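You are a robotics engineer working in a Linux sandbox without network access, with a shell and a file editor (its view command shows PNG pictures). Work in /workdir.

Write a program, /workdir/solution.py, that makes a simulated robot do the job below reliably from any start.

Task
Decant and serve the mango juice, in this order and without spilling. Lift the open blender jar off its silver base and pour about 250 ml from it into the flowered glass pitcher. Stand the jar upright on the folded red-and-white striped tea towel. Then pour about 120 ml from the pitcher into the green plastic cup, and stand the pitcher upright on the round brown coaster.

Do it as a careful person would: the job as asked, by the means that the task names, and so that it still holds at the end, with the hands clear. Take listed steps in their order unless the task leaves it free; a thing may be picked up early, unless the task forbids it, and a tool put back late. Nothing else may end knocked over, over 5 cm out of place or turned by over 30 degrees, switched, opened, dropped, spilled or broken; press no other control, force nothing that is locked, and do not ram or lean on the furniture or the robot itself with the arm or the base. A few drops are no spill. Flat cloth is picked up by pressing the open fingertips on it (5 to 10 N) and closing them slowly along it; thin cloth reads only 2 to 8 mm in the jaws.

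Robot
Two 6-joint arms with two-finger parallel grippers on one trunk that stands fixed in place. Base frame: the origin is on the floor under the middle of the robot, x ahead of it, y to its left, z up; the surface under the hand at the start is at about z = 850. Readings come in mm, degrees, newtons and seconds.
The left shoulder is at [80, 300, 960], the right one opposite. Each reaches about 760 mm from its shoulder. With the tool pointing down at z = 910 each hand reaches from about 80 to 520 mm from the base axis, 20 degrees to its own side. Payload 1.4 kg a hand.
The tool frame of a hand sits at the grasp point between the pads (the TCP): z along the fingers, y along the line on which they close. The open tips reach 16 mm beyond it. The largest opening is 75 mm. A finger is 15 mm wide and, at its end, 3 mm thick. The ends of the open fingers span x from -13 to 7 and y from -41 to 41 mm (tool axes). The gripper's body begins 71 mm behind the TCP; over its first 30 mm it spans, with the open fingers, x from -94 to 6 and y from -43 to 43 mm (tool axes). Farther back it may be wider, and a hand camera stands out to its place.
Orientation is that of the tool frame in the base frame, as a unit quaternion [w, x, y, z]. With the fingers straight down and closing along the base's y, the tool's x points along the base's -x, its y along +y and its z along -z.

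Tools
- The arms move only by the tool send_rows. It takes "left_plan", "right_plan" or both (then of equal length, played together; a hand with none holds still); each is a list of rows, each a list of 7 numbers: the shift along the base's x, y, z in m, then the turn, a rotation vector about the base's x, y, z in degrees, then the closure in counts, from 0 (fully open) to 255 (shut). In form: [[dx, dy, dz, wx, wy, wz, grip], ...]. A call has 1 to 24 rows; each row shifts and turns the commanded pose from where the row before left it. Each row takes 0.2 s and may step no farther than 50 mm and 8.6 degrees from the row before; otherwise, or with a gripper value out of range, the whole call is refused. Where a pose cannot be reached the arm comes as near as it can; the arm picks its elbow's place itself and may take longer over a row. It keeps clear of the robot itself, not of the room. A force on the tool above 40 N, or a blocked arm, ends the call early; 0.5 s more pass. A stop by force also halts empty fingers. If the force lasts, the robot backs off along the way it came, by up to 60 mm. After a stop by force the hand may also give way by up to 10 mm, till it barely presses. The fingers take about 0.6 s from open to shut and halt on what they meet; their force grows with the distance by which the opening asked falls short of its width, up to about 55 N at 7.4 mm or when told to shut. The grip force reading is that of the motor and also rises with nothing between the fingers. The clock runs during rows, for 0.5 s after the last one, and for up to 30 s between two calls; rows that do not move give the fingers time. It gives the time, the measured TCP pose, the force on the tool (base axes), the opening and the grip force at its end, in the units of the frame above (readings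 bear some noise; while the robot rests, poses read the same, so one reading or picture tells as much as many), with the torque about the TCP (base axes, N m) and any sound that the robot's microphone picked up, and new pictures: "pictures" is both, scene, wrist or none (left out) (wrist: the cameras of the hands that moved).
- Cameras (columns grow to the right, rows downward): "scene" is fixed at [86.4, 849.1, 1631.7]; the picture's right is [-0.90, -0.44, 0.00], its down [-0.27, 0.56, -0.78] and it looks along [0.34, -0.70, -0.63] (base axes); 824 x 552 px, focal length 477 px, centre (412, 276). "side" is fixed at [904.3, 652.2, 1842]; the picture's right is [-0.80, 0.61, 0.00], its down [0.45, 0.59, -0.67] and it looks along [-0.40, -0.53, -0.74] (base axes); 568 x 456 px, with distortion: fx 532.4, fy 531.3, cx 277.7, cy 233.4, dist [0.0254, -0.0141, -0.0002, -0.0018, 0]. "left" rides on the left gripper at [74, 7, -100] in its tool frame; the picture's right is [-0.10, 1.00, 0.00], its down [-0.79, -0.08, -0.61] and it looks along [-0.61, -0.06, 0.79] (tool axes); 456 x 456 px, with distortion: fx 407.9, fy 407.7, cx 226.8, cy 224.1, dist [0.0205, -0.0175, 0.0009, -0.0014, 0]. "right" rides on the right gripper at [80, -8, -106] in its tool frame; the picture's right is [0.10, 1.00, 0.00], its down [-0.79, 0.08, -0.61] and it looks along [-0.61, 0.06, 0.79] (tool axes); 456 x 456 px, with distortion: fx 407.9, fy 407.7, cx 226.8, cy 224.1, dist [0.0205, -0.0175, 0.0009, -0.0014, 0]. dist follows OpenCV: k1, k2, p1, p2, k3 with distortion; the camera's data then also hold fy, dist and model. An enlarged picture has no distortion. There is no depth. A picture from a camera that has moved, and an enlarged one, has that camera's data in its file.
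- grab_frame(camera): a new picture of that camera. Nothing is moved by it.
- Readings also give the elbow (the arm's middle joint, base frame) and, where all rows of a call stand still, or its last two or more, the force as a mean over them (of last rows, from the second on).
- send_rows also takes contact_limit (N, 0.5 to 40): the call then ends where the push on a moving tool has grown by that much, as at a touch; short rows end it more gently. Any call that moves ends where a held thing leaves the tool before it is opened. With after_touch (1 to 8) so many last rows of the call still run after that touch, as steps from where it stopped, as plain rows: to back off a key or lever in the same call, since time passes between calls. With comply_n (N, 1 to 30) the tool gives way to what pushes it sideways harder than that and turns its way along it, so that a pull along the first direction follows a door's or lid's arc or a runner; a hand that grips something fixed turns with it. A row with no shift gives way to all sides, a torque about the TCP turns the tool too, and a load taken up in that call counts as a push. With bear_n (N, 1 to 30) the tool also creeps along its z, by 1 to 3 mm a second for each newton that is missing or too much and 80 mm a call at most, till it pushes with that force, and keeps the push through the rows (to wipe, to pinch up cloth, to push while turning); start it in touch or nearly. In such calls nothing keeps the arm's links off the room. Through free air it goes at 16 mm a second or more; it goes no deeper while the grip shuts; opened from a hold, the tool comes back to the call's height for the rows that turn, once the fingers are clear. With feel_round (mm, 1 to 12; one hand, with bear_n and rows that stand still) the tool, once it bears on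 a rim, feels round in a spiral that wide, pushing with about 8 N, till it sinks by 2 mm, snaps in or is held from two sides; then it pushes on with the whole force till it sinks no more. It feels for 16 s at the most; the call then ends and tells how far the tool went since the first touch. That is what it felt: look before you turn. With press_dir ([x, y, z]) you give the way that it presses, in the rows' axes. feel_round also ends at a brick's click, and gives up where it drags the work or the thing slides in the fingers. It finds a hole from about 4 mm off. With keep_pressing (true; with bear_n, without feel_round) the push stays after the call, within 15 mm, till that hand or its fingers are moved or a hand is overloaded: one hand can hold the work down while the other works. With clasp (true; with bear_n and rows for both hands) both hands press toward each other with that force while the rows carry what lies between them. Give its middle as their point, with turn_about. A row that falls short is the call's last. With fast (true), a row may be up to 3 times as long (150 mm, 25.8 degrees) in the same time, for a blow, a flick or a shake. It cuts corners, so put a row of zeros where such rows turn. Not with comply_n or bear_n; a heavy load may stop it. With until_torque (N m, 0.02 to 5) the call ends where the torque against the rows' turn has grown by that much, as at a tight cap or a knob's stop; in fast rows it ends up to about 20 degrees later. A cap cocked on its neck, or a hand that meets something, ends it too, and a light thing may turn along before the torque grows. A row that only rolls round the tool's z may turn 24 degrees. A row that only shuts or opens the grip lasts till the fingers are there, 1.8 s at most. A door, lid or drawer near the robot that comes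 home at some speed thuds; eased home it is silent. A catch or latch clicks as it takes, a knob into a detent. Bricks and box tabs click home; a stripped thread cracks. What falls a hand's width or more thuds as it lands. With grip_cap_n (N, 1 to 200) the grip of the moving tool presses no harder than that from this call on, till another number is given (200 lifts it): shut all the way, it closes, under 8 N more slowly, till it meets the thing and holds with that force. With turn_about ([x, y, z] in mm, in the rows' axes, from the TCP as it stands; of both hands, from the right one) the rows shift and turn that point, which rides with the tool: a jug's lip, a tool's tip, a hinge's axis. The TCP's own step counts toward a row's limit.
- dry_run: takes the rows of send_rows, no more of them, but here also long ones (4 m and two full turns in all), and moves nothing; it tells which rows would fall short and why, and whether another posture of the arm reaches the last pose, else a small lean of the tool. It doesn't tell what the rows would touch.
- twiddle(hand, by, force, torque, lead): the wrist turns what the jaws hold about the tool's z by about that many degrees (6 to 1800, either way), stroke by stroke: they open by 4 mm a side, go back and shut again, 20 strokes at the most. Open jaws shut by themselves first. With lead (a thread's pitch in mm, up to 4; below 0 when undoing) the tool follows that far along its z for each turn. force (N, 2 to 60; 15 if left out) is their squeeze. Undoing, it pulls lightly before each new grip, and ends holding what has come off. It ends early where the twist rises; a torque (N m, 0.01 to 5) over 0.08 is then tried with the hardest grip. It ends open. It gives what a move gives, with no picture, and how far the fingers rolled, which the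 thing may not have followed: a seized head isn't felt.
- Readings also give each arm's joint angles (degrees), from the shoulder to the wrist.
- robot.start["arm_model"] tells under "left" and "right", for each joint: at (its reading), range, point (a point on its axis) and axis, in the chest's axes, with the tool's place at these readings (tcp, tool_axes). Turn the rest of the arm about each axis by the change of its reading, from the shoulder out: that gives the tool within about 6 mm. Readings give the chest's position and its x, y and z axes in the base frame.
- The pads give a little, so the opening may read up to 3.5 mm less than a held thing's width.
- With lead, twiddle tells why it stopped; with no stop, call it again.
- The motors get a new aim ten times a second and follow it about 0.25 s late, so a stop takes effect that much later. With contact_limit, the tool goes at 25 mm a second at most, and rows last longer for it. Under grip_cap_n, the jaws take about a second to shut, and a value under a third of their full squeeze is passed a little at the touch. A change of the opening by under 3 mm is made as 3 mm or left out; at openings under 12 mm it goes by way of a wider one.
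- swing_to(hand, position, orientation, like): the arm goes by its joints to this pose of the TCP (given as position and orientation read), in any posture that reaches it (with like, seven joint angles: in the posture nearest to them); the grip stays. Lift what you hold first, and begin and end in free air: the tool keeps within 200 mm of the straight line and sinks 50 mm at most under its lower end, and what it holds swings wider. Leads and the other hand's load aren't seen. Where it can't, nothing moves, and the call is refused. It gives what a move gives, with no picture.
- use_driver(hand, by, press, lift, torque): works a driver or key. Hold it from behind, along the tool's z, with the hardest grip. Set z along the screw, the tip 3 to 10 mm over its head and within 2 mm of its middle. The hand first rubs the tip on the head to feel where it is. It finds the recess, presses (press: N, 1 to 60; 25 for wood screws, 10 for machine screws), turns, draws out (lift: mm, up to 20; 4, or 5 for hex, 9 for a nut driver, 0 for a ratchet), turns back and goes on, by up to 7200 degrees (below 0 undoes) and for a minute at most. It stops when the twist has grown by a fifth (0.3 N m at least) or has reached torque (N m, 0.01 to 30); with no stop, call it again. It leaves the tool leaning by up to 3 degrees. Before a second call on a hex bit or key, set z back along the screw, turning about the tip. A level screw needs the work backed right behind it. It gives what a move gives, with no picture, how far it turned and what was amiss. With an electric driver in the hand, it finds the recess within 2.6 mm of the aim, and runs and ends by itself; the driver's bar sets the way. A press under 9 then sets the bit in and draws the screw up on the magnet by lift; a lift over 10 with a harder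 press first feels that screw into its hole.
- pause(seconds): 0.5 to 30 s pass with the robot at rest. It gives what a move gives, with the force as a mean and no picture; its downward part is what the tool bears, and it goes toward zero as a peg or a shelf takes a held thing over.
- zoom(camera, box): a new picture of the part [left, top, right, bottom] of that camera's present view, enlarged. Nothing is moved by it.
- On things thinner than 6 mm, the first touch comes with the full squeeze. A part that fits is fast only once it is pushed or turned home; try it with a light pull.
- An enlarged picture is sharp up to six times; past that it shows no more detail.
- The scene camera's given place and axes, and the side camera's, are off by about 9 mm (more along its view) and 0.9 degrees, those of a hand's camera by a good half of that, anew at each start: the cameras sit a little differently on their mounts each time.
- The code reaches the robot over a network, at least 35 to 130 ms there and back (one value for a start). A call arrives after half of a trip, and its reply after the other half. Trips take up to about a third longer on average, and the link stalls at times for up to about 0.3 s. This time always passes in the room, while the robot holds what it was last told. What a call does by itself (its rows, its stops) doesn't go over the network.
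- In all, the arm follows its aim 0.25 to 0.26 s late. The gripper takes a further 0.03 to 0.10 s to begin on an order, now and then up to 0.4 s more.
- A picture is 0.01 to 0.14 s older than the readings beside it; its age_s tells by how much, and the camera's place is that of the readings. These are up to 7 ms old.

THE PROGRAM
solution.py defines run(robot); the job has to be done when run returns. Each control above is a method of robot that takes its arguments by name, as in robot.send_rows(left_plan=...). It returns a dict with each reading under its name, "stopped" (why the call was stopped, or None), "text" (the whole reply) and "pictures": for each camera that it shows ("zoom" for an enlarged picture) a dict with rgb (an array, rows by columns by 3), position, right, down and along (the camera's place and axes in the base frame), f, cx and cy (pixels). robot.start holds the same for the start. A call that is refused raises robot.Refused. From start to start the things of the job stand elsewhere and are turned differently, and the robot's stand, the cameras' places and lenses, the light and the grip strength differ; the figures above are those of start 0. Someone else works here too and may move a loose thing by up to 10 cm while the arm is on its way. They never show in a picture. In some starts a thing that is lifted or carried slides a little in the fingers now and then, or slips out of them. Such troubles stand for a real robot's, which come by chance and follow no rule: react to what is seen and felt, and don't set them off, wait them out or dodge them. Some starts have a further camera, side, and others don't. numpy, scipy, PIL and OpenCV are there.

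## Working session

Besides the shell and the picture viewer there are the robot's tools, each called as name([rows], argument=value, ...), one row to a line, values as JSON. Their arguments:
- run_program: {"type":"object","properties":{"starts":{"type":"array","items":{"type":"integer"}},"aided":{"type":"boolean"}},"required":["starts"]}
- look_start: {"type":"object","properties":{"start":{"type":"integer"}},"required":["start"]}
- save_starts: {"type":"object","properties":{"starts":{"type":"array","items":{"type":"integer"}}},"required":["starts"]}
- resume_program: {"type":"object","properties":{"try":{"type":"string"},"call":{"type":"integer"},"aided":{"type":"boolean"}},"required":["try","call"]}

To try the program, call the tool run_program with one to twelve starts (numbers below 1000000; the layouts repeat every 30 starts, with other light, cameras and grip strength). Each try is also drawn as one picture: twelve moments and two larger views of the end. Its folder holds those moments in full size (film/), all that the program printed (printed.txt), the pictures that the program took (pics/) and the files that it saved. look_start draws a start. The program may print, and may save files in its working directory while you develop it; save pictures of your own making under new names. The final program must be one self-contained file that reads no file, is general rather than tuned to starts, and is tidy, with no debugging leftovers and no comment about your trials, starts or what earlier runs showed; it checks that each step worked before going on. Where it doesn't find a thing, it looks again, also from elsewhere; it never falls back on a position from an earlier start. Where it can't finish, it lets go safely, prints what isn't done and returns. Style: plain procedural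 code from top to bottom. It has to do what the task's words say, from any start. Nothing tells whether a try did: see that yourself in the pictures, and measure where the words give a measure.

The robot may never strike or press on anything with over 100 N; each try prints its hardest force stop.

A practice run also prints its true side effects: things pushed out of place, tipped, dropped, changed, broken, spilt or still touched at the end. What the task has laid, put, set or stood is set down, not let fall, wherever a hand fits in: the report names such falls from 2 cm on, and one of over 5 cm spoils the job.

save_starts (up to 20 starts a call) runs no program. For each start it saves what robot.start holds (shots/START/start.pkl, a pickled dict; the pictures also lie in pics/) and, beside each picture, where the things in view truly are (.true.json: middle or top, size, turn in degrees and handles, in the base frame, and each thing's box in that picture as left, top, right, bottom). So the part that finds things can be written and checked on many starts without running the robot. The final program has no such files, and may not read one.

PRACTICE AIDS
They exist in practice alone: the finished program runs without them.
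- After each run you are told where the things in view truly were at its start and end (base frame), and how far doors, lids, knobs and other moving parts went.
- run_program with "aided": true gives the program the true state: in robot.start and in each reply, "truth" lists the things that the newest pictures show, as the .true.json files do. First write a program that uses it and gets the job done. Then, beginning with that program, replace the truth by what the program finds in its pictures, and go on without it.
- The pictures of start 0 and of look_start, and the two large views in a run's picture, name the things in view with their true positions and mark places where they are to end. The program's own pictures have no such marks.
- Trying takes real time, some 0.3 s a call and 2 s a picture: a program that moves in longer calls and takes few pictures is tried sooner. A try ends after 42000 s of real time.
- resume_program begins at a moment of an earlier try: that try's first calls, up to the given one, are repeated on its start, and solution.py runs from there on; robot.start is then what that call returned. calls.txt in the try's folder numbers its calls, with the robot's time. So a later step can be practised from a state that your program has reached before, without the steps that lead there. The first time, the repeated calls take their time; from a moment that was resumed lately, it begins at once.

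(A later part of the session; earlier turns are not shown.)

```bash
cd /workdir && cat mkfinal.sh && sed -n 1,620p solution.py
```

```text
#!/bin/bash
cd /workdir; python - <<'PY'
import glob,re
s='\n\n'.join(open(f).read().strip('\n')+'\n' for f in sorted(glob.glob('src/[a-h]_*.py')))
open('solution.py','w').write(re.sub(r'\n{4,}','\n\n\n',s))
PY
"""Decant juice from the blender jar into the pitcher, then serve a cup of it.

Lengths are in mm, angles in degrees, forces in N and volumes in ml.  Poses are 4 x 4
matrices; most functions take whole arrays of them.  A thing's frame has its origin under
the middle of its foot, z along its axis and x toward its handle.
"""
import cv2
import numpy as np
from scipy.spatial import cKDTree
from scipy.spatial.transform import Rotation

JAR_POUR = 250.0
CUP_POUR = 120.0
COUNTER = 850.0
HANDS = {"left": 1.0, "right": -1.0}
OTHER = {"left": "right", "right": "left"}
UP = np.array([0.0, 0.0, 1.0])

S = {}      # what the program knows and has commanded; filled by run()


class GiveUp(Exception):
    """A step cannot be done safely."""


class Stopped(GiveUp):
    """An arm has met something."""


class Slipped(GiveUp):
    """A vessel has left the jaws."""


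# ---------------------------------------------------------------- poses

def shift(x=0.0, y=0.0, z=0.0):
    xyz = np.stack(np.broadcast_arrays(x, y, z), -1)
    T = np.tile(np.eye(4), xyz.shape[:-1] + (1, 1))
    T[..., :3, 3] = xyz
    return T


def turn(axis, angle):
    a = np.radians(angle)
    i, j = ("xyz".index(axis) + 1) % 3, ("xyz".index(axis) + 2) % 3
    T = np.tile(np.eye(4), np.shape(a) + (1, 1))
    T[..., i, i] = T[..., j, j] = np.cos(a)
    T[..., j, i], T[..., i, j] = np.sin(a), -np.sin(a)
    return T


def inv(T):
    return np.linalg.inv(T)


def place(T):
    return T[..., :3, 3]


def carry(T, points):
    """Points (n, 3) of the frame T, in the outer frame."""
    return np.asarray(points, float) @ np.swapaxes(T[..., :3, :3], -1, -2) + T[..., None, :3, 3]


def nudge(T, d):
    """T shifted by d[:3] and turned about its own origin by the rotation vector d[3:]."""
    d = np.asarray(d, float)
    R = Rotation.from_rotvec(np.radians(d[..., 3:]).reshape(-1, 3)).as_matrix()
    out = shift(*np.moveaxis(place(T) + d[..., :3], -1, 0))
    out[..., :3, :3] = R.reshape(d.shape[:-1] + (3, 3)) @ T[..., :3, :3]
    return out


def between(A, B):
    """The d for which nudge(A, d) is B."""
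    R = B[..., :3, :3] @ np.swapaxes(A[..., :3, :3], -1, -2)
    w = Rotation.from_matrix(R.reshape(-1, 3, 3)).as_rotvec().reshape(R.shape[:-1])
    return np.concatenate([place(B) - place(A), np.degrees(w)], -1)


def blend(A, B, n=12):
    return nudge(A, np.linspace(0, 1, n)[:, None] * between(A, B))


def size(v):
    return np.linalg.norm(v, axis=-1)


def unit(v):
    return v / np.maximum(size(v), 1e-9)[..., None]


def yaw_of(T):
    return np.degrees(np.arctan2(T[..., 1, 0], T[..., 0, 0]))


def tilt_of(T):
    return np.degrees(np.arccos(np.clip(T[..., 2, 2], -1, 1)))


def upright(point, yaw):
    return shift(*np.moveaxis(np.asarray(point, float), -1, 0)) @ turn("z", yaw)


def ring(r, z, n=12):
    a = np.arange(n) * 2 * np.pi / n
    return np.stack([r * np.cos(a), r * np.sin(a), np.full(n, float(z))], -1)


def together(*balls):
    """Several sets of balls (centres, radii) as one."""
    return tuple(np.concatenate(part) for part in zip(*balls))


def grid(*values):
    return [v.ravel() for v in np.meshgrid(*values, indexing="ij")]


def pointing(yaw, pitch):
    """The tool with its fingers toward yaw and pitch below level, its camera underneath."""
    return turn("z", yaw) @ turn("y", 90.0 + np.asarray(pitch))


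# ---------------------------------------------------------------- the arms

ARM_ROOT = np.array([60.0, 300.0, 960.0])
SHOULDER, UPPER_ARM, FOREARM, WRIST = 20.0, 264.0, 252.3, 74.0
WRIST_IN_TOOL = np.array([-43.7, 0.0, -166.4])
ELBOW_STRAIGHT = 13.76
JOINT_LOW = np.array([-148, -88, -90, -88, 2, -118.0])
JOINT_HIGH = np.array([173, 118, 175, 88, 178, 118.0])
STIFFNESS = np.radians([80, 80, 80, 10, 10, 10.0]) * 1000      # N mm per degree
FRICTION = np.array([0.12, 0.4, 0.5, 0.42, 0.3, 0.3])          # degrees of lag
FRICTION_PER_SAG = np.array([0, 0.09, 0.07, 0.025, 0.025, 0.015])
NO_LOAD = np.zeros(4)       # a load is (weight * its place in the tool frame, weight)

# Balls (x, y, z, radius) round the hand in the tool frame: fingers, body, wrist and camera.
HAND_BALLS = np.array([
    [-5, 0, -4, 30], [-18, 30, -52, 36], [-18, -30, -52, 36], [-22, 0, -86, 46],
    [-66, 0, -86, 46], [-44, 0, -128, 38], [-44, 0, -166, 44], [12, 0, -130, 14],
    [45, 0, -120, 14], [78, 0, -110, 22.0]])


def joints_for(hand, T):
    """Joint angles for a tool pose; beyond reach, the elbow's angle falls under straight."""
    s = HANDS[hand]
    x, y, z = T[..., :3, 0], T[..., :3, 1], T[..., :3, 2]
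    d = carry(T, WRIST_IN_TOOL[None])[..., 0, :] - ARM_ROOT * [1, s, 1]
    swing = np.arctan2(d[..., 1], d[..., 0])
    out = np.stack([np.cos(swing), np.sin(swing), 0 * swing], -1)
    pitch = np.arctan2((z * out).sum(-1), z[..., 2])
    pitch = np.where(pitch < -1.0, pitch + 2 * np.pi, pitch)
    r = np.hypot(d[..., 0], d[..., 1]) - SHOULDER - WRIST * np.sin(pitch)
    h = d[..., 2] - WRIST * np.cos(pitch)
    c = (r * r + h * h - UPPER_ARM ** 2 - FOREARM ** 2) / (2 * UPPER_ARM * FOREARM)
    elbow = np.arccos(np.clip(c, -1, 1)) - np.maximum(c - 1, 0)
    q2 = np.arctan2(r, h) - np.arctan2(FOREARM * np.sin(elbow), UPPER_ARM + FOREARM * np.cos(elbow))
    q3 = elbow + np.radians(ELBOW_STRAIGHT)
    q5 = np.pi / 2 + s * np.arcsin(np.clip((z * np.cross(UP, out)).sum(-1), -1, 1))
    under = out * np.cos(pitch)[..., None] - UP * np.sin(pitch)[..., None]
    q6 = s * np.arctan2((under * y).sum(-1), (under * x).sum(-1))
    return np.degrees(np.stack([-s * swing, q2, q3, pitch - q2 - q3, q5, q6], -1))


def arm_frames(hand, q):
    """The frames of the six joints and of the tool."""
    s = HANDS[hand]
    root = shift(*(ARM_ROOT * [1, s, 1])) @ turn("z", -s * q[..., 0])
    shoulder = root @ shift(SHOULDER) @ turn("y", q[..., 1])
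    elbow = shoulder @ shift(z=UPPER_ARM) @ turn("y", q[..., 2] - ELBOW_STRAIGHT)
    pitch = elbow @ shift(z=FOREARM) @ turn("y", q[..., 3] + ELBOW_STRAIGHT)
    yaw = pitch @ shift(z=WRIST) @ turn("x", -s * (q[..., 4] - 90))
    roll = yaw @ turn("z", -s * q[..., 5])
    return root, shoulder, elbow, pitch, yaw, roll, roll @ shift(*-WRIST_IN_TOOL)


def tool_at(hand, q):
    return arm_frames(hand, q)[-1]


def sag(hand, q, load):
    """How far each joint must be commanded beyond its aim to bear a load."""
    s = HANDS[hand]
    *frames, tool = arm_frames(hand, q)
    moment = (tool[..., :3, :] @ load[..., None])[..., 0]
    torques = [sign * (F[..., :3, axis] * np.cross(moment - load[..., 3:] * place(F), UP)).sum(-1)
               for F, axis, sign in zip(frames, (2, 1, 1, 1, 0, 2), (-s, 1, 1, 1, -s, -s))]
    return np.stack(torques, -1) / STIFFNESS


def joint_room(hand, q, load=NO_LOAD):
    """Degrees left to the joint limits with this load, or the reach left in steps of 1.5 mm."""
    q = q - S["pose"][hand]
    both = np.stack([q, q + sag(hand, q, load)]) if load[3] else q[None]
    bend = q[..., 2] - ELBOW_STRAIGHT
    reach = np.where(bend > 0, bend ** 2 / 51, bend / 0.44)
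    return np.minimum(np.minimum(both - JOINT_LOW, JOINT_HIGH - both).min((0, -1)), reach / 1.5)


def arm_balls(hand, q):
    """Centres and radii of balls that cover the hand and the arm."""
    _, shoulder, elbow, pitch, _, _, tool = arm_frames(hand, q)
    along = np.array([0.25, 0.5, 0.75, 1.0])[:, None] * UP
    centres = [carry(tool, HAND_BALLS[:, :3]), carry(pitch, [[0, 0, 37], [-58, 0, 68]]),
               carry(elbow, along * FOREARM), carry(shoulder, along * UPPER_ARM)]
    return np.concatenate(centres, -2), np.r_[HAND_BALLS[:, 3], 42, 42, 46, 36, 34, 42, 42, 42, 42, 50]


# ---------------------------------------------------------------- the things

# Upright cones (x, bottom z, top z, bottom radius, top radius) that cover each thing.
BULK = {
    "jar": [(0, 0, 232, 53, 64), (82, 55, 232, 16, 16), (104, 55, 232, 15, 15)],
    "pitcher": [(0, 0, 165, 70, 42), (0, 165, 216, 42, 49), (-48, 195, 216, 8, 12),
                (66, 180, 207, 14, 14), (91, 100, 200, 11, 11)],
    "cup": [(0, 0, 100, 29, 38)],
    "glass": [(0, 0, 125, 35, 35)],
    "blender": [(0, 0, 112, 110, 110), (0, 112, 165, 98, 62)],
    "towel": [(0, 0, 17, 100, 100)],
    "coaster": [(0, 0, 6, 50, 50)],
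}
HEIGHT = {name: max(cone[2] for cone in cones) for name, cones in BULK.items()}
# Balls (z, radius) that stand for a thing where it hides another.
SCREEN = {
    "jar": [(35, 54), (85, 56), (135, 56), (185, 58)],
    "pitcher": [(35, 66), (95, 55), (160, 42)],
    "cup": [(28, 30), (50, 31), (72, 33)],
    "blender": [(50, 85), (90, 85), (115, 75)],
}
FLAT = ("towel", "coaster")
JAR_SEAT = 150.0        # the jar's foot above the foot of the blender

# The inside of each vessel as (radius, z), the tip of its spout, and its weight and centre.
INSIDE = {
    "jar": [(50, 33), (52, 74), (56, 167), (59.5, 232)],
    "pitcher": [(56, 5), (62, 10), (64, 18), (64.5, 28), (63, 40), (53, 92), (43.5, 137), (39.3, 167),
                (40, 187), (45, 205), (48, 214)],
    "cup": [(26, 3), (35, 100)],
}
LIP = {"jar": np.array([-66.0, 0, 232]), "pitcher": np.array([-59.0, 0, 216])}
EMPTY = {"jar": (6.7, [12, 0, 78]), "pitcher": (8.2, [8, 0, 95])}
JUICE_WEIGHT = 0.0103
FOOT = 55.0         # the radius on which either vessel stands
DEPTH = {"jar": 8.0, "pitcher": 18.0}       # how far behind the TCP the jaws pinch the handle

# Where the lip is held while tilting: (tilt, distance back from the mouth, height over it).
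POUR_PATH = {
    "jar": np.array([(0, 110, 170), (30, 70, 145), (50, 30, 98), (60, 10, 70), (70, 4, 48),
                     (80, 4, 33), (95, 4, 26)]),
    "pitcher": np.array([(0, 60, 260), (30, 50, 235), (50, 30, 180), (70, 8, 92), (80, 4, 48),
                         (88, 4, 32), (105, 4, 30)]),
}


def skin(name):
    """Points on the outside of a thing."""
    rings = [ring(r0 + (r1 - r0) * t, z0 + (z1 - z0) * t, 10 if r0 > 20 else 2) + [x, 0, 0]
             for x, z0, z1, r0, r1 in BULK[name] for t in np.linspace(0, 1, 2 + (z1 - z0) // 80)]
    return np.concatenate(rings)


def inner_radius(name, z):
    r, zs = np.array(INSIDE[name], float).T
    return np.interp(z, zs, r, left=0)


def volume_under(name, level):
    z = np.linspace(INSIDE[name][0][1], max(level, INSIDE[name][0][1]), 60)
    return np.pi * np.mean(inner_radius(name, z) ** 2) * (z[-1] - z[0]) / 1000


def level_of(name, volume):
    z = np.linspace(INSIDE[name][0][1], HEIGHT[name], 60)
    return np.interp(volume, [volume_under(name, level) for level in z], z)


def cells(name, tilt):
    """Millilitre by millilitre, the inside of a tilted vessel from its lowest place up."""
    x, z = grid(np.arange(-69, 70, 2.0), np.arange(1, HEIGHT[name], 2.0))
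    ml = 2 * np.sqrt(np.maximum(inner_radius(name, z) ** 2 - x * x, 0)) * 4 / 1000
    height = x * np.sin(np.radians(tilt)) + z * np.cos(np.radians(tilt))
    order = np.argsort(np.where(ml > 0, height, np.inf))[:np.count_nonzero(ml)]
    return np.stack([x, 0 * x, z], -1)[order], height[order], ml[order]


def kept_at(name, tilt):
    """What a vessel can still hold at this tilt."""
    points, height, ml = cells(name, tilt)
    r, z = np.array([circle for circle in INSIDE[name] if circle[1] > 150]).T
    brinks = z * np.cos(np.radians(tilt)) - r * np.sin(np.radians(tilt))
    return ml[(height < brinks.max()) & (points[:, 2] < z[brinks.argmax()])].sum()


def tilt_keeping(name, volume):
    tilts = np.arange(101, 50, -2.0)
    return np.interp(max(volume, 2), [kept_at(name, tilt) for tilt in tilts], tilts)


def load_of(name, grasp, tilt=0.0):
    """The load on a tool that holds the vessel at the pose grasp of the vessel's frame."""
    weight, centre = EMPTY[name]
    points, _, ml = cells(name, tilt)
    juice = JUICE_WEIGHT * ml * (np.cumsum(ml) <= S["juice"][name])
    return inv(grasp) @ np.r_[weight * np.array(centre) + juice @ points, weight + juice.sum()]


def handle_grasps(name):
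    """Tool poses across the handle, from either side: the jaws close toward the vessel."""
    if name == "jar":
        side, pitch, z = grid([-90, 90], [-20, -15, -11, -8, -4, 0, 5], [108, 134])
        return shift(101 + 0.04 * z, 0, z) @ turn("y", 2.3) @ pointing(side, pitch) @ shift(z=DEPTH[name])
    side, pitch = grid([-90, 90], [0, 5, 10, 15, 20])
    z = np.interp(pitch, [0, 10, 20], [126, 120, 108])      # the finger stays under the handle's arch
    return shift(85 + 0.06 * z, 0, z) @ turn("y", 3) @ pointing(side, pitch) @ shift(z=DEPTH[name])


def rim_grasps():
    """Tool poses that pinch the pitcher's rim lengthwise, away from its spout and handle."""
    spot, side, pitch = grid([-130, -110, -90, -70, -50, 50, 70, 90, 110, 130], [-1, 1], [20, 30, 40])
    lean = turn("z", spot) @ shift(40, 8 * side, 204) @ turn("y", 10)
    return lean @ pointing(90 * side, pitch)


def pouring(name, mouth, yaw, tilt):
    """The pose of a vessel at this tilt on its way to pour into the given mouth."""
    tilts, back, height = POUR_PATH[name].T
    lip = shift(np.interp(tilt, tilts, back), 0, np.interp(tilt, tilts, height))
    return upright(mouth, yaw) @ lip @ turn("y", -np.asarray(tilt)) @ shift(*-LIP[name])


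def top_of(name):
    return place(located(name)) + HEIGHT[name] * UP


def foot_height(name):
    """The height of a vessel's lowest point."""
    return carry(located(name), ring(FOOT, 0))[:, 2].min()


# ---------------------------------------------------------------- what is known, and how well
#
# One Kalman filter holds the poses of the things and of the cameras, and the offsets of the
# joints from their readings.  A hand's camera and a held vessel hang on that hand.

OFFSET_SPREAD = np.array([0.8, 1.5, 1.7, 2.5, 1.5, 2.4])


def spread(mm, degrees):
    """The covariance of a pose with these standard deviations."""
    return np.diag(np.r_[np.broadcast_to(mm, 3), np.broadcast_to(degrees, 3)] ** 2.0)


def standing_spread(mm, yaw):
    return spread([mm, mm, 0.5], [0.15, 0.15, yaw])


def grip_spread(name, mm, degrees):
    """The covariance of a held vessel that shifts and turns about the grasp point."""
    T = S["pose"][name]
    A = between(T, nudge(np.eye(4), 0.01 * np.eye(6)) @ T).T / 0.01
    return A @ spread(mm, degrees) @ A.T


def block(name):
    k = 6 * S["order"].index(name)
    return slice(k, k + 6)


def believe(name, value, cov, parent=None):
    """Start a pose, or an arm's offsets, afresh."""
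    if name not in S["order"]:
        S["order"].append(name)
        S["cov"] = np.pad(S["cov"], (0, 6))
    S["pose"][name], S["parent"][name] = value, parent
    S["cov"][block(name)] = S["cov"][:, block(name)] = 0
    doubt(name, cov)


def doubt(name, cov):
    S["cov"][block(name), block(name)] += cov


def posture(hand):
    """The true angles of an arm's joints."""
    return S["read"][hand] + S["pose"][hand]


def located(name, dx=None):
    """The pose of a tool, camera or thing, optionally for a change dx of the filter's state."""
    if name is None:
        return np.eye(4)
    d = np.zeros(6) if dx is None else dx[..., block(name)]
    if name in HANDS:
        return tool_at(name, posture(name) + d)
    return located(S["parent"][name], dx) @ nudge(S["pose"][name], d)


def seen_from(frame, name):
    """A pose in another frame, and its derivative by the filter's state."""
    dx = np.eye(len(S["cov"])) * 0.01
    T = inv(located(frame)) @ located(name)
    return T, between(T, inv(located(frame, dx)) @ located(name, dx)).T / 0.01


def hang(name, parent):
    """Let a thing move with a hand from now on, or with none."""
    T, H = seen_from(parent, name)
    F = np.eye(len(S["cov"]))
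    F[block(name)] = H
    S["cov"], S["pose"][name], S["parent"][name] = F @ S["cov"] @ F.T, T, parent


def correct(H, residual, noise):
    """Take in the measurement H dx = residual, which has the covariance noise."""
    P = S["cov"]
    gain = np.linalg.solve(H @ P @ H.T + noise, H @ P).T
    P = P - gain @ H @ P
    S["cov"], dx = (P + P.T) / 2, gain @ residual
    for name in S["order"]:
        if name in HANDS:
            S["pose"][name] = S["pose"][name] + dx[block(name)]
            S[name]["aim"] = S[name]["aim"] + dx[block(name)]
        else:
            S["pose"][name] = nudge(S["pose"][name], dx[block(name)])


def camera_pose(picture):
    T = shift(*picture["position"])
    axes = np.array([picture["right"], picture["down"], picture["along"]], float).T
    T[:3, :3] = Rotation.from_matrix(axes).as_matrix()
    return T


def reading(reply, hand):
    w, x, y, z = reply[hand + "_orientation"]
    T = shift(*reply[hand + "_position"])
    T[:3, :3] = Rotation.from_quat([x, y, z, w]).as_matrix()
    return T


def take_readings(reply):
    """Follow the arms' readings; play in the joints and in the grip adds doubt as they move."""
    read = {hand: np.delete(reply[hand + "_joint angles"], 2) for hand in HANDS}
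    for hand in HANDS:
        moved = np.minimum(np.abs(read[hand] - S["read"][hand]).max() / 15, 1)
        doubt(hand, np.diag((0.12 * OFFSET_SPREAD) ** 2) * moved)
        if S[hand]["holds"]:
            doubt(S[hand]["holds"], grip_spread(S[hand]["holds"], 0.8, 0.6) * moved)
        S[hand].update(width=reply[hand + "_gripper_width"], squeeze=reply[hand + "_grip_force"])
    S["read"] = read


def begin(robot):
    start = robot.start
    S.clear()
    S.update(robot=robot, random=np.random.default_rng(1), pose={}, parent={}, order=[], cov=np.zeros((0, 0)),
             found=[], lens={}, done=0, clutter=UNSURVEYED, juice={"jar": 325.0, "pitcher": 0.0, "cup": 0.0},
             read={hand: np.delete(start[hand + "_joint angles"], 2) for hand in HANDS})
    for hand in HANDS:
        S[hand] = dict(aim=S["read"][hand], command=reading(start, hand), trim=np.zeros(6), lag=np.zeros(6),
                       load=NO_LOAD, holds=None, gripped=0.0, opening=75.0, width=75.0, options={})
        believe(hand, np.zeros(6), np.diag(OFFSET_SPREAD ** 2))
    for camera, picture in start["pictures"].items():
        S["lens"][camera] = dict(picture, size=np.array(picture["rgb"].shape[1::-1]), white=white_of(picture["rgb"]))
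        if camera in HANDS:
            believe(camera + " camera", inv(reading(start, camera)) @ camera_pose(picture), spread(4.5, 0.35), camera)
        else:
            believe(camera + " camera", camera_pose(picture), spread(8.0, 0.7))


# ---------------------------------------------------------------- moving a soft arm

HEAVY = 18.0        # from this sag of shoulder, elbow and wrist together, an arm rests far from its command
EASE = 0.7          # the share of the joints' friction that then helps to hold it up


def rows_to(hand, q, load, lag):
    """Rows that command a posture, beyond its aim by the sag and by the share lag of the friction."""
    arm, bend = S[hand], sag(hand, q, load)
    lead = (FRICTION + FRICTION_PER_SAG * np.abs(bend)) * lag
    command = tool_at(hand, np.clip(q - S["pose"][hand] + bend + lead + arm["trim"], JOINT_LOW, JOINT_HIGH))
    step = between(arm["command"], command)
    parts = int(max(size(step[:3]) / 49, size(step[3:]) / 8.5)) + 1
    arm.update(aim=q, load=load, command=command)
    grip = int(round(255 * (1 - arm["opening"] / 75)))
    return [[*map(float, step / parts * [0.001, 0.001, 0.001, 1, 1, 1]), grip]] * parts


def rows_for(hand, postures, loads):
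    """Rows through the postures; under a heavy load, the last ones ease the command back toward the arm."""
    arm, rows = S[hand], []
    for q, load in zip(postures, loads):
        arm["lag"] = np.clip(arm["lag"] + 8 * (q - arm["aim"]), -1, 1)
        rows += rows_to(hand, q, load, arm["lag"])
    bend = sag(hand, arm["aim"], arm["load"]) * [0, 1, 1, 1, 0, 0]
    if np.abs(bend).sum() > HEAVY:
        lifting = arm["lag"] * np.sign(bend) > -EASE * (bend != 0)
        for lag in (arm["lag"], np.where(lifting, -EASE * np.sign(bend), arm["lag"])):
            rows += rows_to(hand, arm["aim"], arm["load"], lag)
    return rows


def play(hand, postures, loads):
    """Command the postures; gives why the arm stopped, if it did."""
    arm, rows = S[hand], rows_for(hand, postures, loads)
    for k in range(0, len(rows), 24):
        reply = S["robot"].send_rows(**{hand + "_plan": rows[k:k + 24]}, **arm["options"])
        arm["options"] = {}
        take_readings(reply)
        if reply["stopped"]:
            arm.update(aim=posture(hand), command=reading(reply, hand))
            return reply["stopped"]
    return None


def bear_again(hand, postures):
    """A stop among these postures has taken away the lead for the sag: give it back bit by bit."""
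    arm, load = S[hand], S[hand]["load"]
    q = postures[np.argmin(size(postures - posture(hand) - sag(hand, posture(hand), load)))]
    for top in (1.05, 1.15, 1.25):
        relax(hand)
        arm.update(aim=q, command=tool_at(hand, q - S["pose"][hand]))
        if not play(hand, [q] * 16, np.outer(np.interp(range(16), [0, 10, 12, 15], [0.1, top, top, 1]), load)):
            break
    relax(hand)
    rows_for(hand, [arm["aim"]], [load])


def send(hand, postures, loads):
    """Command the postures, and check that the arm went on and that it still holds its vessel."""
    arm = S[hand]
    stopped = play(hand, postures, loads)
    if arm["holds"] and not stopped and arm["squeeze"] < 10:        # the jaws have given way: shut them again
        stopped = play(hand, [arm["aim"]] * 4, [arm["load"]] * 4)
    if arm["holds"] and arm["width"] < 0.4 * arm["gripped"]:
        raise Slipped(f"the {arm['holds']} slipped out of the {hand} hand")
    if stopped:
        if arm["holds"]:
            bear_again(hand, postures)
        raise Stopped(f"the {hand} arm was {stopped}")


def follow(hand, path, pace=1.0, load=None, rows=2):
    """Ease along a path of postures, while the load changes to the given one."""
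    arm = S[hand]
    path = np.vstack([arm["aim"], path])
    tools = tool_at(hand, path)
    steps = between(tools[:-1], tools[1:])
    lengths = [size(steps[:, :3]) / 22, size(steps[:, 3:]) / 4, abs(np.diff(path, axis=0)).max(-1) / 5]
    way = np.r_[0, np.cumsum(np.max(lengths, 0) / pace + 1e-6)]
    calls = int(way[-1] / 20) + 1
    rows = max(int(way[-1] / calls) + 2, rows)
    t = np.linspace(0, 1, rows + 1)[1:]
    first, last = arm["load"], arm["load"] if load is None else load
    for k in range(calls):
        share = (k + t - 0.4 * np.sin(2 * np.pi * t) / (2 * np.pi)) / calls
        postures = np.stack([np.interp(share * way[-1], way, joint) for joint in path.T], -1)
        send(hand, postures, first + share[:, None] * (last - first))


def aimed(hand):
    return tool_at(hand, S[hand]["aim"])


def slide(hand, tools, **how):
    """Move the tool through the given poses on straight lines."""
    corners = np.concatenate([aimed(hand)[None], tools.reshape(-1, 4, 4)])
    line = np.concatenate([blend(A, B, 7)[1:] for A, B in zip(corners, corners[1:])])
    follow(hand, joints_for(hand, line), **how)


def go(hand, path):
    follow(hand, path, 0.9 if S[hand]["holds"] else 1.4)


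def travel(hand, T):
    """Take the tool to the pose T, round whatever is in the way."""
    go(hand, route(hand, joints_for(hand, T)))


def settle(hand, mm=1.5):
    """Trim the command until the arm is where it aims."""
    arm = S[hand]
    for _ in range(3):
        off = between(located(hand), aimed(hand))
        if size(off[:3]) < mm and size(off[3:]) < 0.4 * mm:
            return
        arm["trim"] = np.clip(arm["trim"] + 0.7 * (arm["aim"] - posture(hand)), -6, 6)
        follow(hand, arm["aim"])


def relax(hand):
    """Aim at where the arm is, so that it pushes no more than its load needs."""
    S[hand].update(aim=posture(hand), trim=np.zeros(6), lag=np.zeros(6))


def set_jaws(hand, opening):
    S[hand]["opening"] = opening
    follow(hand, S[hand]["aim"], rows=5)


def wait(seconds):
    take_readings(S["robot"].pause(seconds=seconds))


# ---------------------------------------------------------------- room to move

ROOMY = 9.0         # room is counted in degrees to a joint limit, or in units of 2.5 mm of gap
TIGHT = 1.5
FIRST_LIFT = 22.0
CARRY_HEIGHT = COUNTER + 150
# From which x on unknown things may stand how high: before the survey, and after it.
UNSURVEYED = ([230, 330, 600, 680], [0, 225, 225, 390])
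SURVEYED = ([510, 580], [0, 125])
# Random detours: how wide, how many, and how much room the best may lack.  Narrow ones vary the best so far.
SEARCH_ROUNDS = ((0, 0, 1), (0.5, 60, 2), (1, 150, 2.5), (0.5, 100, 3), (1.8, 300, 3.5), (0.6, 200, 4), (0.3, 200, 6))


def cones_of(poses):
    """The cones (x, y, z0, z1, r0, r1) that cover the given standing things."""
```

```bash
cd /workdir && sed -n 620,1130p solution.py
```

```text
    """The cones (x, y, z0, z1, r0, r1) that cover the given standing things."""
    rows = [[*carry(T, [[x, 0, 0]])[0, :2], T[2, 3] + z0, T[2, 3] + z1, r0, r1]
            for name, T in poses.items() for x, z0, z1, r0, r1 in BULK[name.split()[0]]]
    return np.array(rows).reshape(-1, 6)


def standing(*without):
    """The poses of all known things that no hand holds."""
    return {name: located(name) for name in S["found"]
            if name not in without and not S["parent"][name]}


def gap(points, radii, poses):
    """The least distance from balls (..., n, 3) to the given standing things."""
    least = np.full(points.shape[:-2], 500.0)
    for x, y, z0, z1, r0, r1 in cones_of(poses):
        z = points[..., 2]
        side = np.hypot(points[..., 0] - x, points[..., 1] - y) - np.interp(z, [z0, z1], [r0, r1])
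        end = np.maximum(z - z1, z0 - z)
        d = np.hypot(np.maximum(side, 0), np.maximum(end, 0)) + np.minimum(np.maximum(side, end), 0)
        least = np.minimum(least, (d - radii).min(-1))
    return least


def ball_gap(points, radii, centres, others):
    d = (points ** 2).sum(-1)[..., None] + (centres ** 2).sum(-1) - 2 * points @ centres.T
    return ((np.sqrt(np.maximum(d, 0)) - others).min(-1) - radii).min(-1)


def moving_balls(hand, q, name=None, grasp=None):
    """Balls round an arm in the postures q, and round what it holds."""
    centres, radii = arm_balls(hand, q)
    if name is None:
        return centres, radii
    points = carry(tool_at(hand, q) @ inv(grasp), skin(name))
    return np.concatenate([centres, points], -2), np.r_[radii, np.full(points.shape[-2], 3.0)]


def holding(hand):
    """What a hand holds and the tool's pose in that thing's frame, or two times None."""
    name = S[hand]["holds"]
    return (name, inv(S["pose"][name])) if name else (None, None)


def rest_pose(hand):
    return shift(290, 430 * HANDS[hand], 1230) @ pointing(15 * HANDS[hand], 35)


def room(hand, q, poses, name=None, grasp=None, load=NO_LOAD, avoid=None):
    """The room of an arm in the postures q among standing things and the balls to avoid, or the resting arm."""
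    centres, radii = moving_balls(hand, q, name, grasp)
    arm = len(arm_balls(hand, np.zeros(6))[1])
    avoid = avoid or arm_balls(OTHER[hand], joints_for(OTHER[hand], rest_pose(OTHER[hand])))
    clear = np.minimum(gap(centres, radii, poses), (centres[..., :arm, 2] - radii[:arm]).min(-1) - COUNTER)
    return np.minimum(joint_room(hand, q, load), np.minimum(clear, ball_gap(centres, radii, *avoid) - 10) / 2.5)


def headroom(hand, q):
    """The room of an arm over the height up to which things may stand that are not known."""
    centres, radii = arm_balls(hand, q)
    reach, heights = S["clutter"]
    return (centres[..., 2] - radii - COUNTER - np.interp(centres[..., 0] + radii, reach, heights)).min(-1) / 2.5


def other_arm(hand):
    other = OTHER[hand]
    return moving_balls(other, S[other]["aim"], *holding(other))


def shortfall(free, enough):
    """How much room each path lacks at its worst; near its ends it needs no more than it has there."""
    t = np.linspace(0, 1, free.shape[1])
    wanted = np.minimum(enough, np.minimum(free[0, 0] + 20 * t, free[0, -1] + 20 * (1 - t)))
    return np.maximum(wanted - free, 0).max(-1)


def way_off_blender(hand):
    """Postures that raise the held jar over the blender's collar and draw it toward the arm."""
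    rise = max(top_of("blender")[2] + 6 - foot_height("jar"), 0) * UP
    inward = 60 * unit((ARM_ROOT * [1, HANDS[hand], 1] - place(located(hand))) * [1, 1, 0])
    corners = np.array([0 * UP, rise, rise + 0.2 * inward + 6 * UP, rise + inward + 24 * UP])
    return joints_for(hand, shift(*along(corners)[0].T) @ aimed(hand))


def route(hand, goal):
    """Postures that lead round all obstacles to the posture goal; a held vessel stays upright."""
    name, grasp = holding(hand)
    first = way_off_blender(hand) if name == "jar" and on_blender() else S[hand]["aim"][None]
    start, rng = first[-1], S["random"]
    tall, flat = standing(*FLAT), {thing: T for thing, T in standing().items() if thing in FLAT}
    t = np.linspace(0, 1, 37)
    bumps = np.stack([np.interp(t, [0, 1 / 3, 2 / 3], [0, 1, 0]), np.interp(t, [1 / 3, 2 / 3, 1], [0, 1, 0])], -1)
    kept = np.zeros((1, 2, 6))
    for width, count, tolerance in SEARCH_ROUNDS:
        knots = (rng.normal(size=(count, 2, 6)) * 0.6 + rng.normal(size=(count, 1, 6))) * width
        knots = np.vstack([kept, knots + kept * (width < 0.9)])
        detours = bumps @ knots
        if name:
            A, B = tool_at(hand, np.stack([start, goal])) @ inv(grasp)
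            vessel = nudge(A, t[:, None] * between(A, B) + detours * [50, 50, 40, 0, 0, 12])
            q = joints_for(hand, vessel @ grasp)
        else:
            q = start + t[:, None] * (goal - start) + detours * [16, 18, 18, 20, 16, 10]
        lack = np.max([shortfall(room(hand, q, tall, name, grasp, S[hand]["load"], other_arm(hand)), ROOMY),
                       shortfall(gap(*moving_balls(hand, q, name, grasp), flat) / 2.5, ROOMY / 2),
                       shortfall(headroom(hand, q), 0)], 0)
        if name:
            lowest = min(A[2, 3], B[2, 3], CARRY_HEIGHT) - 5
            lack = np.maximum(lack, (lowest - vessel[..., 2, 3].min(-1)) / 2.5)
        best = np.argmin(size(np.diff(q, axis=1)).sum(-1) + 100 * lack)
        if lack[best] < tolerance:
            return np.vstack([first[:-1], q[best]])
        kept = knots[best][None]
    raise GiveUp(f"no free way for the {hand} arm")


# ---------------------------------------------------------------- choosing grasps and poses

YAWS = np.arange(-180, 180, 7.5)


def by_rim(grasp):
    return bool(grasp[2, 3] > 190)


def way_in(grasp):
    """Tool poses that lead to a grasp: from behind a handle, or from above the rim."""
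    share = np.linspace(1, 0, 5)
    if by_rim(grasp):
        return shift(z=45 * share) @ grasp
    back = -62 * unit(grasp[:3, 2] * [1, 1, 0])
    return shift(back[0] * share, back[1] * share, 14 * share) @ grasp


def way_out(grasp):
    """The way back from a grasp; the fingers dip, which lifts the camera off the counter."""
    dip = max(np.degrees(np.arcsin(grasp[2, 2])) + 8, 0)
    return way_in(grasp)[::-1] @ turn("y", np.linspace(0, dip, 5))


def pick_room(hand, name, poses, grasp, around, lift):
    """The room for taking a vessel that stands at any of the poses."""
    free = room(hand, joints_for(hand, poses[..., None, :, :] @ way_in(grasp)[::2]), around).min(-1)
    raised = shift(z=np.array([0, lift])) @ poses[..., None, :, :] @ grasp
    loaded = joint_room(hand, joints_for(hand, raised), load_of(name, grasp)).min(-1)
    return np.minimum(free, loaded)


def leaning(held, planned, share):
    """A vessel on the edge of its foot, leaning so as to make up for a share of its slide in the jaws."""
    up = held[:3, :3] @ planned[2, :3]
    edge = -FOOT * unit(up * [1, 1, 0])
    lean = np.degrees(np.arccos(min(up[2], 1))) * unit(np.cross(up, UP))
    return nudge(shift(*edge), np.multiply.outer(share, np.r_[0, 0, 0, lean])) @ shift(*-edge)


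def eased(held, planned, share):
    """The tool's pose at such a leaning vessel, in the frame in which that would stand upright."""
    return leaning(held, planned, share) @ held


def way_down(name, held, planned, share):
    """Tool poses that let a leaning vessel turn in the jaws till it stands on its foot."""
    leans = leaning(held, planned, share * np.linspace(1, 0, 5))
    pinch = place(leans @ held @ shift(z=-DEPTH[name]))
    return shift(*(pinch - pinch[0]).T) @ leans[0] @ held


def pour_tools(name, mouth, yaw, tilts, held, planned):
    """The tool's poses for pouring; the nearer upright, the more the vessel may lean."""
    return pouring(name, mouth, yaw, tilts) @ eased(held, planned, np.clip(1 - tilts / 55, 0, 1))


def pour_room(hand, name, grasp, planned, mouth, around):
    """For each of YAWS, the room for tilting a vessel over a mouth."""
    tilts = np.array([0, 25, 50, 65, 75, 85, POUR_PATH[name][-1, 0]])
    q = joints_for(hand, pour_tools(name, mouth, YAWS[:, None], tilts, grasp, planned))
    free = joint_room(hand, q).min(-1)
    near = free > 0
    free[near] = room(hand, q[near], around, name, grasp, load_of(name, grasp, 30)).min(-1)
    return free


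def stand_room(hand, name, held, planned, share, spot, around):
    """For each of YAWS, the room for standing a vessel on a spot and drawing the hand off."""
    down, way = upright(spot, YAWS[:, None]), way_down(name, held, planned, share)
    q = joints_for(hand, shift(z=np.array([0, 60, CARRY_HEIGHT - spot[2]])) @ down @ way[0])
    free = np.minimum(room(hand, q, around, name, held), joint_room(hand, q, load_of(name, held)) + 10)
    leaving = room(hand, joints_for(hand, down @ way_out(way[-1])[::4]), around)
    return np.minimum(free.min(-1), leaving.min(-1)) + 1


def best_yaw(free, near):
    """The one of YAWS with enough room that is the least turn away from the yaw near."""
    turned = np.abs((YAWS - near + 180) % 360 - 180)
    k = np.argmax(np.minimum(free, 2 * ROOMY) - turned / 30)
    if free[k] < -2:
        raise GiveUp("the place is out of reach or too crowded")
    return YAWS[k]


def on_blender():
    return size(place(located("jar") - located("blender"))[:2]) < 50


def lift_of(name):
    return FIRST_LIFT if name == "jar" and on_blender() else CARRY_HEIGHT - COUNTER


def around_later(name):
    """The things that will stand round a vessel when its turn comes."""
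    around = standing(name, *FLAT)
    if name == "pitcher" and on_blender():
        around["jar"] = upright(top_of("towel"), 90)
    return around


def serving_options(name, into, onto):
    """Each (hand, grasp, room for the pour and for standing the vessel down afterwards)."""
    around, options = around_later(name), []
    for hand in HANDS:
        for grasp in handle_grasps(name):
            free = stand_room(hand, name, grasp, grasp, 0, top_of(onto), around).max()
            if free > 0 and into:
                free = min(free, pour_room(hand, name, grasp, grasp, top_of(into), around).max())
            options.append((hand, grasp, free))
    return options


def grasp_rooms(name, poses, options, ignore=()):
    """The room of each option (first axis) for a vessel that stands at each of the poses."""
    around = {k: T for k, T in around_later(name).items() if k not in ignore}
    return np.array([np.minimum(free, pick_room(hand, name, poses, grasp, around, lift_of(name)))
                     if free > 0 else np.full(poses.shape[:-2], free - 50.0)
                     for hand, grasp, free in options])


def liking(options):
    """Better is a nearly level grasp that turns the spout toward the other hand's camera."""
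    return np.array([-4 * abs(grasp[2, 2] + 0.1) - 3 * (grasp[1, 2] * HANDS[hand] > 0)
                     for hand, grasp, _ in options])


def choose_grasp(name, options, ignore=()):
    """The hand and the handle grasp with the most room, and that room."""
    free = grasp_rooms(name, located(name), options, ignore)
    k = np.argmax(np.minimum(free, 1.6 * ROOMY) + liking(options))
    return options[k][0], options[k][1], free[k]


def choose_shift(options, keep_clear):
    """How to move the pitcher by its rim: its handle within easy reach, clear of some balls."""
    now = located("pitcher")
    dx, dy, dyaw = grid([0, -40, -80, -120], [-60, 0, 60], np.arange(-105, 106, 15))
    moves = np.stack([dx, dy, 0 * dx, 0 * dx, 0 * dx, dyaw], -1)
    ways = nudge(now, moves[:, None] * np.linspace(0, 1, 6)[:, None])
    around = standing("pitcher")
    clear = gap(carry(ways, skin("pitcher")), 0.0, around)
    clear = np.minimum(clear[:, -1], clear[:, 1:].min(-1) + 10) / 2.5
    on_counter = ways[:, -1, 0, 3] > min(place(located(k))[0] for k in ("cup", "coaster")) + 40
    gain = (np.minimum(grasp_rooms("pitcher", ways[:, -1], options), ROOMY) + liking(options)[:, None]).max(0)
    if keep_clear is not None:
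        beside = gap(carry(inv(ways[:, -1]), keep_clear[0]), keep_clear[1], {"pitcher": np.eye(4)})
        gain = np.minimum(gain, beside / 2.5)
    gain = np.where(on_counter | (dx == 0), gain, -99) - np.hypot(dx, dy) / 80 - np.abs(dyaw) / 60
    best = (-np.inf,)
    for hand in HANDS:
        for grasp in rim_grasps():
            start = pick_room(hand, "pitcher", now, grasp, around, 20)
            if start < TIGHT:
                continue
            q = joints_for(hand, shift(z=15) @ ways @ grasp)
            free = room(hand, q, around, load=load_of("pitcher", grasp)).min(-1)
            free = np.minimum(np.minimum(free, start), clear)
            score = gain + 2 * np.minimum(free - 0.7 * ROOMY, 0) - 12 * grasp[2, 2]
            score[free < TIGHT] = -np.inf
            if score.max() > best[0]:
                best = (score.max(), hand, grasp, ways[np.argmax(score), -1])
    if len(best) == 1:
        raise GiveUp("the pitcher is out of reach")
    return best[1:]


def swept(hand, tools, name=None, grasp=None):
    """The balls that an arm passes through in the given tool poses."""
    centres, radii = moving_balls(hand, joints_for(hand, tools), name, grasp)
    return centres.reshape(-1, 3), np.tile(radii, len(tools))


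# ---------------------------------------------------------------- pictures and viewpoints

# The inner and the outer edge of a finger as its camera sees them, y counted outward from the pad.
FINGER_EDGES = (np.array([(-1.8, 0.3, 17.7), (-15.5, 0.1, 3), (-33.8, 1.2, -18.1), (-52, 2.4, -38)]),
                np.array([(6.1, 2, 19.8), (6.2, 7.2, -10.7), (7.4, 24.2, -54.9)]))
PALM = np.array([[8, -70, -62], [8, 70, -62], [8, 70, -95], [8, -70, -95]])


def finger_edges(side, width):
    return [(edge + [0, width / 2, 0]) * [1, side, 1] for edge in FINGER_EDGES]


def project(view, points):
    """Pixels of points given in the camera's frame."""
    return points[..., :2] / np.maximum(points[..., 2:], 1) * view["f"] + [view["cx"], view["cy"]]


def own_fingers(view, hand, width):
    """A mask of where a hand hides the view of its own camera."""
    mask = np.zeros(view["size"][::-1], np.uint8)
    parts = [PALM]
    for side in (1, -1):
        inner, outer = finger_edges(side, width)
        parts.append(np.vstack([inner, inner[-1] - [30, 0, 36], outer[-1] - [0, 0, 25], outer[::-1]]))
    for part in parts:
        cv2.fillPoly(mask, [project(view, carry(inv(S["pose"][hand + " camera"]), part)).astype(np.int32)], 1)
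    return mask


def screen_of(name, T):
    z, radii = np.array(SCREEN[name], float).T
    return carry(T, z[:, None] * UP), radii


def blockers(*without):
    """Balls round the arms and the things that may hide something from a camera."""
    arms = [arm_balls(hand, posture(hand)) for hand in HANDS if hand not in without]
    things = [screen_of(name, located(name)) for name in S["found"] if name in SCREEN and name not in without]
    return together((np.zeros((0, 3)), []), *arms, *things)


def hidden(eye, points, balls):
    """Which points (n, 3) lie behind a ball as seen from each eye (..., 3)."""
    rays, offsets = points - eye[..., None, :], balls[0] - eye[..., None, :]
    along = unit(rays) @ np.swapaxes(offsets, -1, -2)
    aside = (offsets ** 2).sum(-1)[..., None, :] - along ** 2
    return ((aside < balls[1] ** 2) & (along > 0) & (along < size(rays)[..., None] - balls[1] / 2)).any(-1)


def in_sight(camera, poses, points, balls):
    """Which points a camera would see from each of the poses."""
    lens = S["lens"][camera]
    local = carry(inv(poses), points)
    pixels = project(lens, local).astype(int)
    seen = (local[..., 2] > 50) & (pixels > 12).all(-1) & (pixels < lens["size"] - 12).all(-1)
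    if camera in HANDS:
        pixels = np.clip(pixels, 0, lens["size"] - 1)
        seen &= own_fingers(lens, camera, 75)[pixels[..., 1], pixels[..., 0]] == 0
    return seen & ~hidden(place(poses), points, balls)


def viewpoints(hand, points, elevation, distance, balls, avoid):
    """The best few tool poses from which a hand's camera sees the points past the balls."""
    rng, root = S["random"], ARM_ROOT * [1, HANDS[hand], 1]
    trials = rng.uniform([0, -520, -40, -125, -20, -18], [600, 520, 560, 125, 12, 18], (24000, 6))
    for step in (30, 15, 8):
        eyes = root + trials[:, :3]
        ray = points.mean(0) - eyes
        rise = np.degrees(np.arcsin(-unit(ray)[:, 2]))
        cameras = (upright(eyes, np.degrees(np.arctan2(ray[:, 1], ray[:, 0]))) @ turn("y", 90 + rise)
                   @ turn("z", 90 + trials[:, 3]) @ turn("x", trials[:, 4]) @ turn("y", trials[:, 5]))
        tools = cameras @ inv(S["pose"][hand + " camera"])
        q = joints_for(hand, tools)
        score = -abs(rise - elevation) / 40 - 0.8 * np.log(size(ray) / distance) ** 2
        score -= size(q - S[hand]["aim"]) / 1500 + size(trials[:, 4:] + [6, 0]) / 150
        wrist = carry(tools, WRIST_IN_TOOL[None])[:, 0] - root
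        free = (joint_room(hand, q) > 5) & (headroom(hand, q) > 0) & (size(wrist[:, :2]) > 130) & (wrist[:, 0] > 0)
        keep = np.zeros(0, int)
        for part in np.array_split(np.flatnonzero(free)[np.argsort(-score[free])], 1 + free.sum() // 75):
            if len(keep) < 500:
                keep = np.r_[keep, part[room(hand, q[part], standing(), avoid=(avoid[0], avoid[1] + 20)) > 5]]
        keep = keep[np.argsort(-score[keep] - 2.5 * in_sight(hand, cameras[keep], points, balls).mean(-1))][:40]
        kept = trials[keep]
        trials = np.repeat(kept, 30, 0) + rng.normal(size=(30 * len(kept), 6)) * step * [1, 1, 1, 0.6, 0.15, 0.15]
        trials = np.vstack([kept, trials])
    return tools[keep[::7]]


def snap(camera, points=None, margin=30.0):
    """A picture from a camera, enlarged round the given points; None if they are out of view."""
    lens = S["lens"][camera]
    low, high = np.zeros(2), lens["size"]
    if points is not None:
        local = carry(inv(located(camera + " camera")), points)
        pixels = project(lens, local)
        pad = margin * lens["f"] / max(local[:, 2].mean(), 50)
        low, high = np.clip([pixels.min(0) - pad, pixels.max(0) + pad], 0, lens["size"])
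        if (high - low).min() < 25:
            return None
    reply = S["robot"].zoom(camera=camera, box=[int(v) for v in (*low, *high)])
    view = reply["pictures"]["zoom"]
    doubt(camera + " camera", spread(0.2, 0.015) * (camera not in HANDS))
    return dict(view, camera=camera, size=np.array(view["rgb"].shape[1::-1]), read=S["read"], old=False,
                widths={hand: S[hand]["width"] for hand in HANDS})


def outline_of(*names):
    return np.concatenate([carry(located(name), skin(name)) for name in names])


def fixed_cameras():
    return [camera for camera in S["lens"] if camera not in HANDS]


def pictures(cameras, *names, margin=100.0):
    """Pictures of the things from those of the cameras that have some of them in sight."""
    points = outline_of(*names)
    views = [snap(camera, points, margin) for camera in cameras
             if in_sight(camera, located(camera + " camera"), points, blockers(camera, *names)).mean() > 0.04]
    return [view for view in views if view]


# ---------------------------------------------------------------- the outlines of the things

# The outer profile (radius, z) of each round thing.
PROFILE = {
    "jar": [(50.6, 6), (50.5, 36), (51.4, 48), (55.8, 78), (59.8, 167), (62.8, 225)],
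    "pitcher": [(69, 16), (69.7, 26), (67.6, 40), (56.7, 92), (47.1, 137), (42.7, 167), (43.7, 187), (48.6, 205)],
    "cup": [(27.7, 0), (36.5, 98)],
    "glass": [(33, 3), (34, 123)],
}
# Circles (radius, z, radius of the rounding, side from which the far half shows or 0 for both).
CIRCLES = {
    "jar": [(62.5, 232, 0, 0), (49.6, 35.5, 0, -1), (49.7, 0, 0, -1)],
    "pitcher": [(57.2, 11.2, 11.2, -1), (45.2, 140.7, 0, 0), (50.2, 213.6, 2.2, 0), (50.2, 213.6, -2.2, 0)],
    "cup": [(35.9, 100, 0, 1), (28.2, 0, 0, -1)],
    "glass": [(34, 125, 0, 0), (33, 0, 0, 0)],
    "coaster": [(50, 6, 0, 0)],
}
SPOUT = {"jar": (5, 0.87), "pitcher": (8.7, 0.73)}
# Handles: the middle line (x, z), and the section's half thickness, half width and corner radius.
HANDLE = {
    "jar": [(x, z, thick, 10.6, 2.3) for x, z, thick in [
        (58, 72.7, 5.5), (80, 73.6, 5.5), (91.3, 79, 6.2), (99.2, 90, 6.8), (104.1, 117, 6.6), (106.5, 157, 6.6),
        (107.2, 192, 6.6), (106, 207.7, 6.6), (98.8, 217.6, 6.7), (86.6, 224, 6.6), (68, 224.7, 5.3)]],
    "pitcher": [(x, z, r, r, r) for x, z, r in [
        (85.8, 86, 6), (88.5, 118, 6.9), (90.2, 152, 8), (88.3, 171, 8.8), (82.3, 183, 9.1), (70, 189, 9.4), (48, 189, 10)]],
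}
TOWEL = np.array([(79, 79, 8), (-79, 79, 8), (-79, -79, 8), (79, -79, 8), (79, 79, 8)])
STEP = 4.0          # between the points of an outline


def along(corners, axes=3):
    """Evenly spaced points on a broken line and its direction; further columns are interpolated."""
    corners = np.asarray(corners, float)
    way = np.r_[0, np.cumsum(size(np.diff(corners[:, :axes], axis=0)))]
    at = np.linspace(0, way[-1], int(way[-1] / STEP) + 2)
    points = np.stack([np.interp(at, way, c) for c in corners.T], -1)
    return (points[1:] + points[:-1]) / 2, unit(np.diff(points[:, :axes], axis=0))


def circle(r, z, spout):
    """Points and directions round a thing; near the top they take in the spout."""
    points = ring(r, z, int(2 * np.pi * r / STEP))
    if spout and z > 200:
        out, begin = spout
        points[:, 0] -= out * np.clip((-points[:, 0] / r - begin) / (1 - begin), 0, 1) ** 2
    return points, unit(np.roll(points, -1, 0) - np.roll(points, 1, 0))


def outline(name, eye):
    """The edges of a thing as seen from eyes (..., 3) in its frame: points, directions, visible."""
    eye, parts, (name, *body_only) = eye[..., None, :], [], name.split()
    far, bearing = size(eye[..., :2]), np.arctan2(eye[..., 1], eye[..., 0])
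    if name in PROFILE:
        (r, z), (dr, dz) = (a.T for a in along(PROFILE[name]))
        cosine = (r + (eye[..., 2] - z) * dr / dz) / far
        for side in (1, -1):
            a = bearing + side * np.arccos(np.clip(cosine, -1, 1))
            out = np.stack([np.cos(a), np.sin(a), 0 * a], -1)
            parts.append((out * r[:, None] + z[:, None] * UP, out * dr[:, None] + dz[:, None] * UP, abs(cosine) < 0.9))
    for r, z, rounding, open_side in CIRCLES.get(name, []):
        points, ahead = (a[::2] if abs(rounding) > 1 and z > 200 else a for a in circle(r, z, None if body_only else SPOUT.get(name)))
        near = (unit(points[:, :2]) * unit(eye[..., :2] - points[:, :2])).sum(-1) > 0.1
        seen = near | (open_side * (eye[..., 2] - z) >= 0) & (rounding < 5)
        parts.append((points + rounding * unit(np.cross(ahead, eye - points)), ahead, seen))
    if name in HANDLE and not body_only:
        line, ahead = along(np.insert(HANDLE[name], 1, 0, 1))
        points, (thick, wide, corner) = line[:, :3], line.T[3:, :, None]
        across, aside = ahead[:, ::-1] * [1, 0, -1], unit(np.cross(ahead, points - eye))
        reach = (corner * aside + (thick - corner) * np.tanh(8 * (aside * across).sum(-1))[..., None] * across
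                 + (wide - corner) * np.tanh(8 * aside[..., 1:2]) * [0, 1, 0])
        ray = unit(eye - points)
        flat = unit(ray[..., :2])
        behind = (abs(points[:, 0] * flat[..., 1]) < 45) & (flat[..., 0] < 0) & (name == "pitcher")
        seen = (abs((ray * ahead).sum(-1)) < 0.93) & ~behind
        parts += [(points + side * reach, ahead, seen) for side in (1, -1)]
    if name == "towel":
        points, ahead = along(TOWEL)
        near = (np.cross(ahead, UP) * unit(eye - points)).sum(-1)
        parts.append((points - 6 * np.tanh(4 * near)[..., None] * UP, ahead, True))
    if name == "fingers":
        parts += [(*along(edge), True) for side in (1, -1) for edge in finger_edges(side, 75)]
    return joined(parts, eye.shape[:-2])


def joined(parts, lead):
    return [np.concatenate([np.broadcast_to(part[k], lead + part[0].shape[-2:][:2 - k // 2]) for part in parts], len(lead))
            for k in range(3)]


def drawn(view, name, T):
    """The outline for poses T in the camera's frame: points, pixels, angles of the normals, visible."""
    points, ahead, seen = outline(name, place(inv(T)))
    pixels, onward = (project(view, carry(T, points + k * ahead)) for k in (0, 0.5))
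    points = carry(T, points)
    step = onward - pixels
    seen = seen & (points[..., 2] > 30) & (pixels > 2).all(-1) & (pixels < view["size"] - 2).all(-1)
    seen &= size(step) * points[..., 2] > 0.15 * view["f"]
    return points, pixels, np.arctan2(step[..., 0], -step[..., 1]), seen
```

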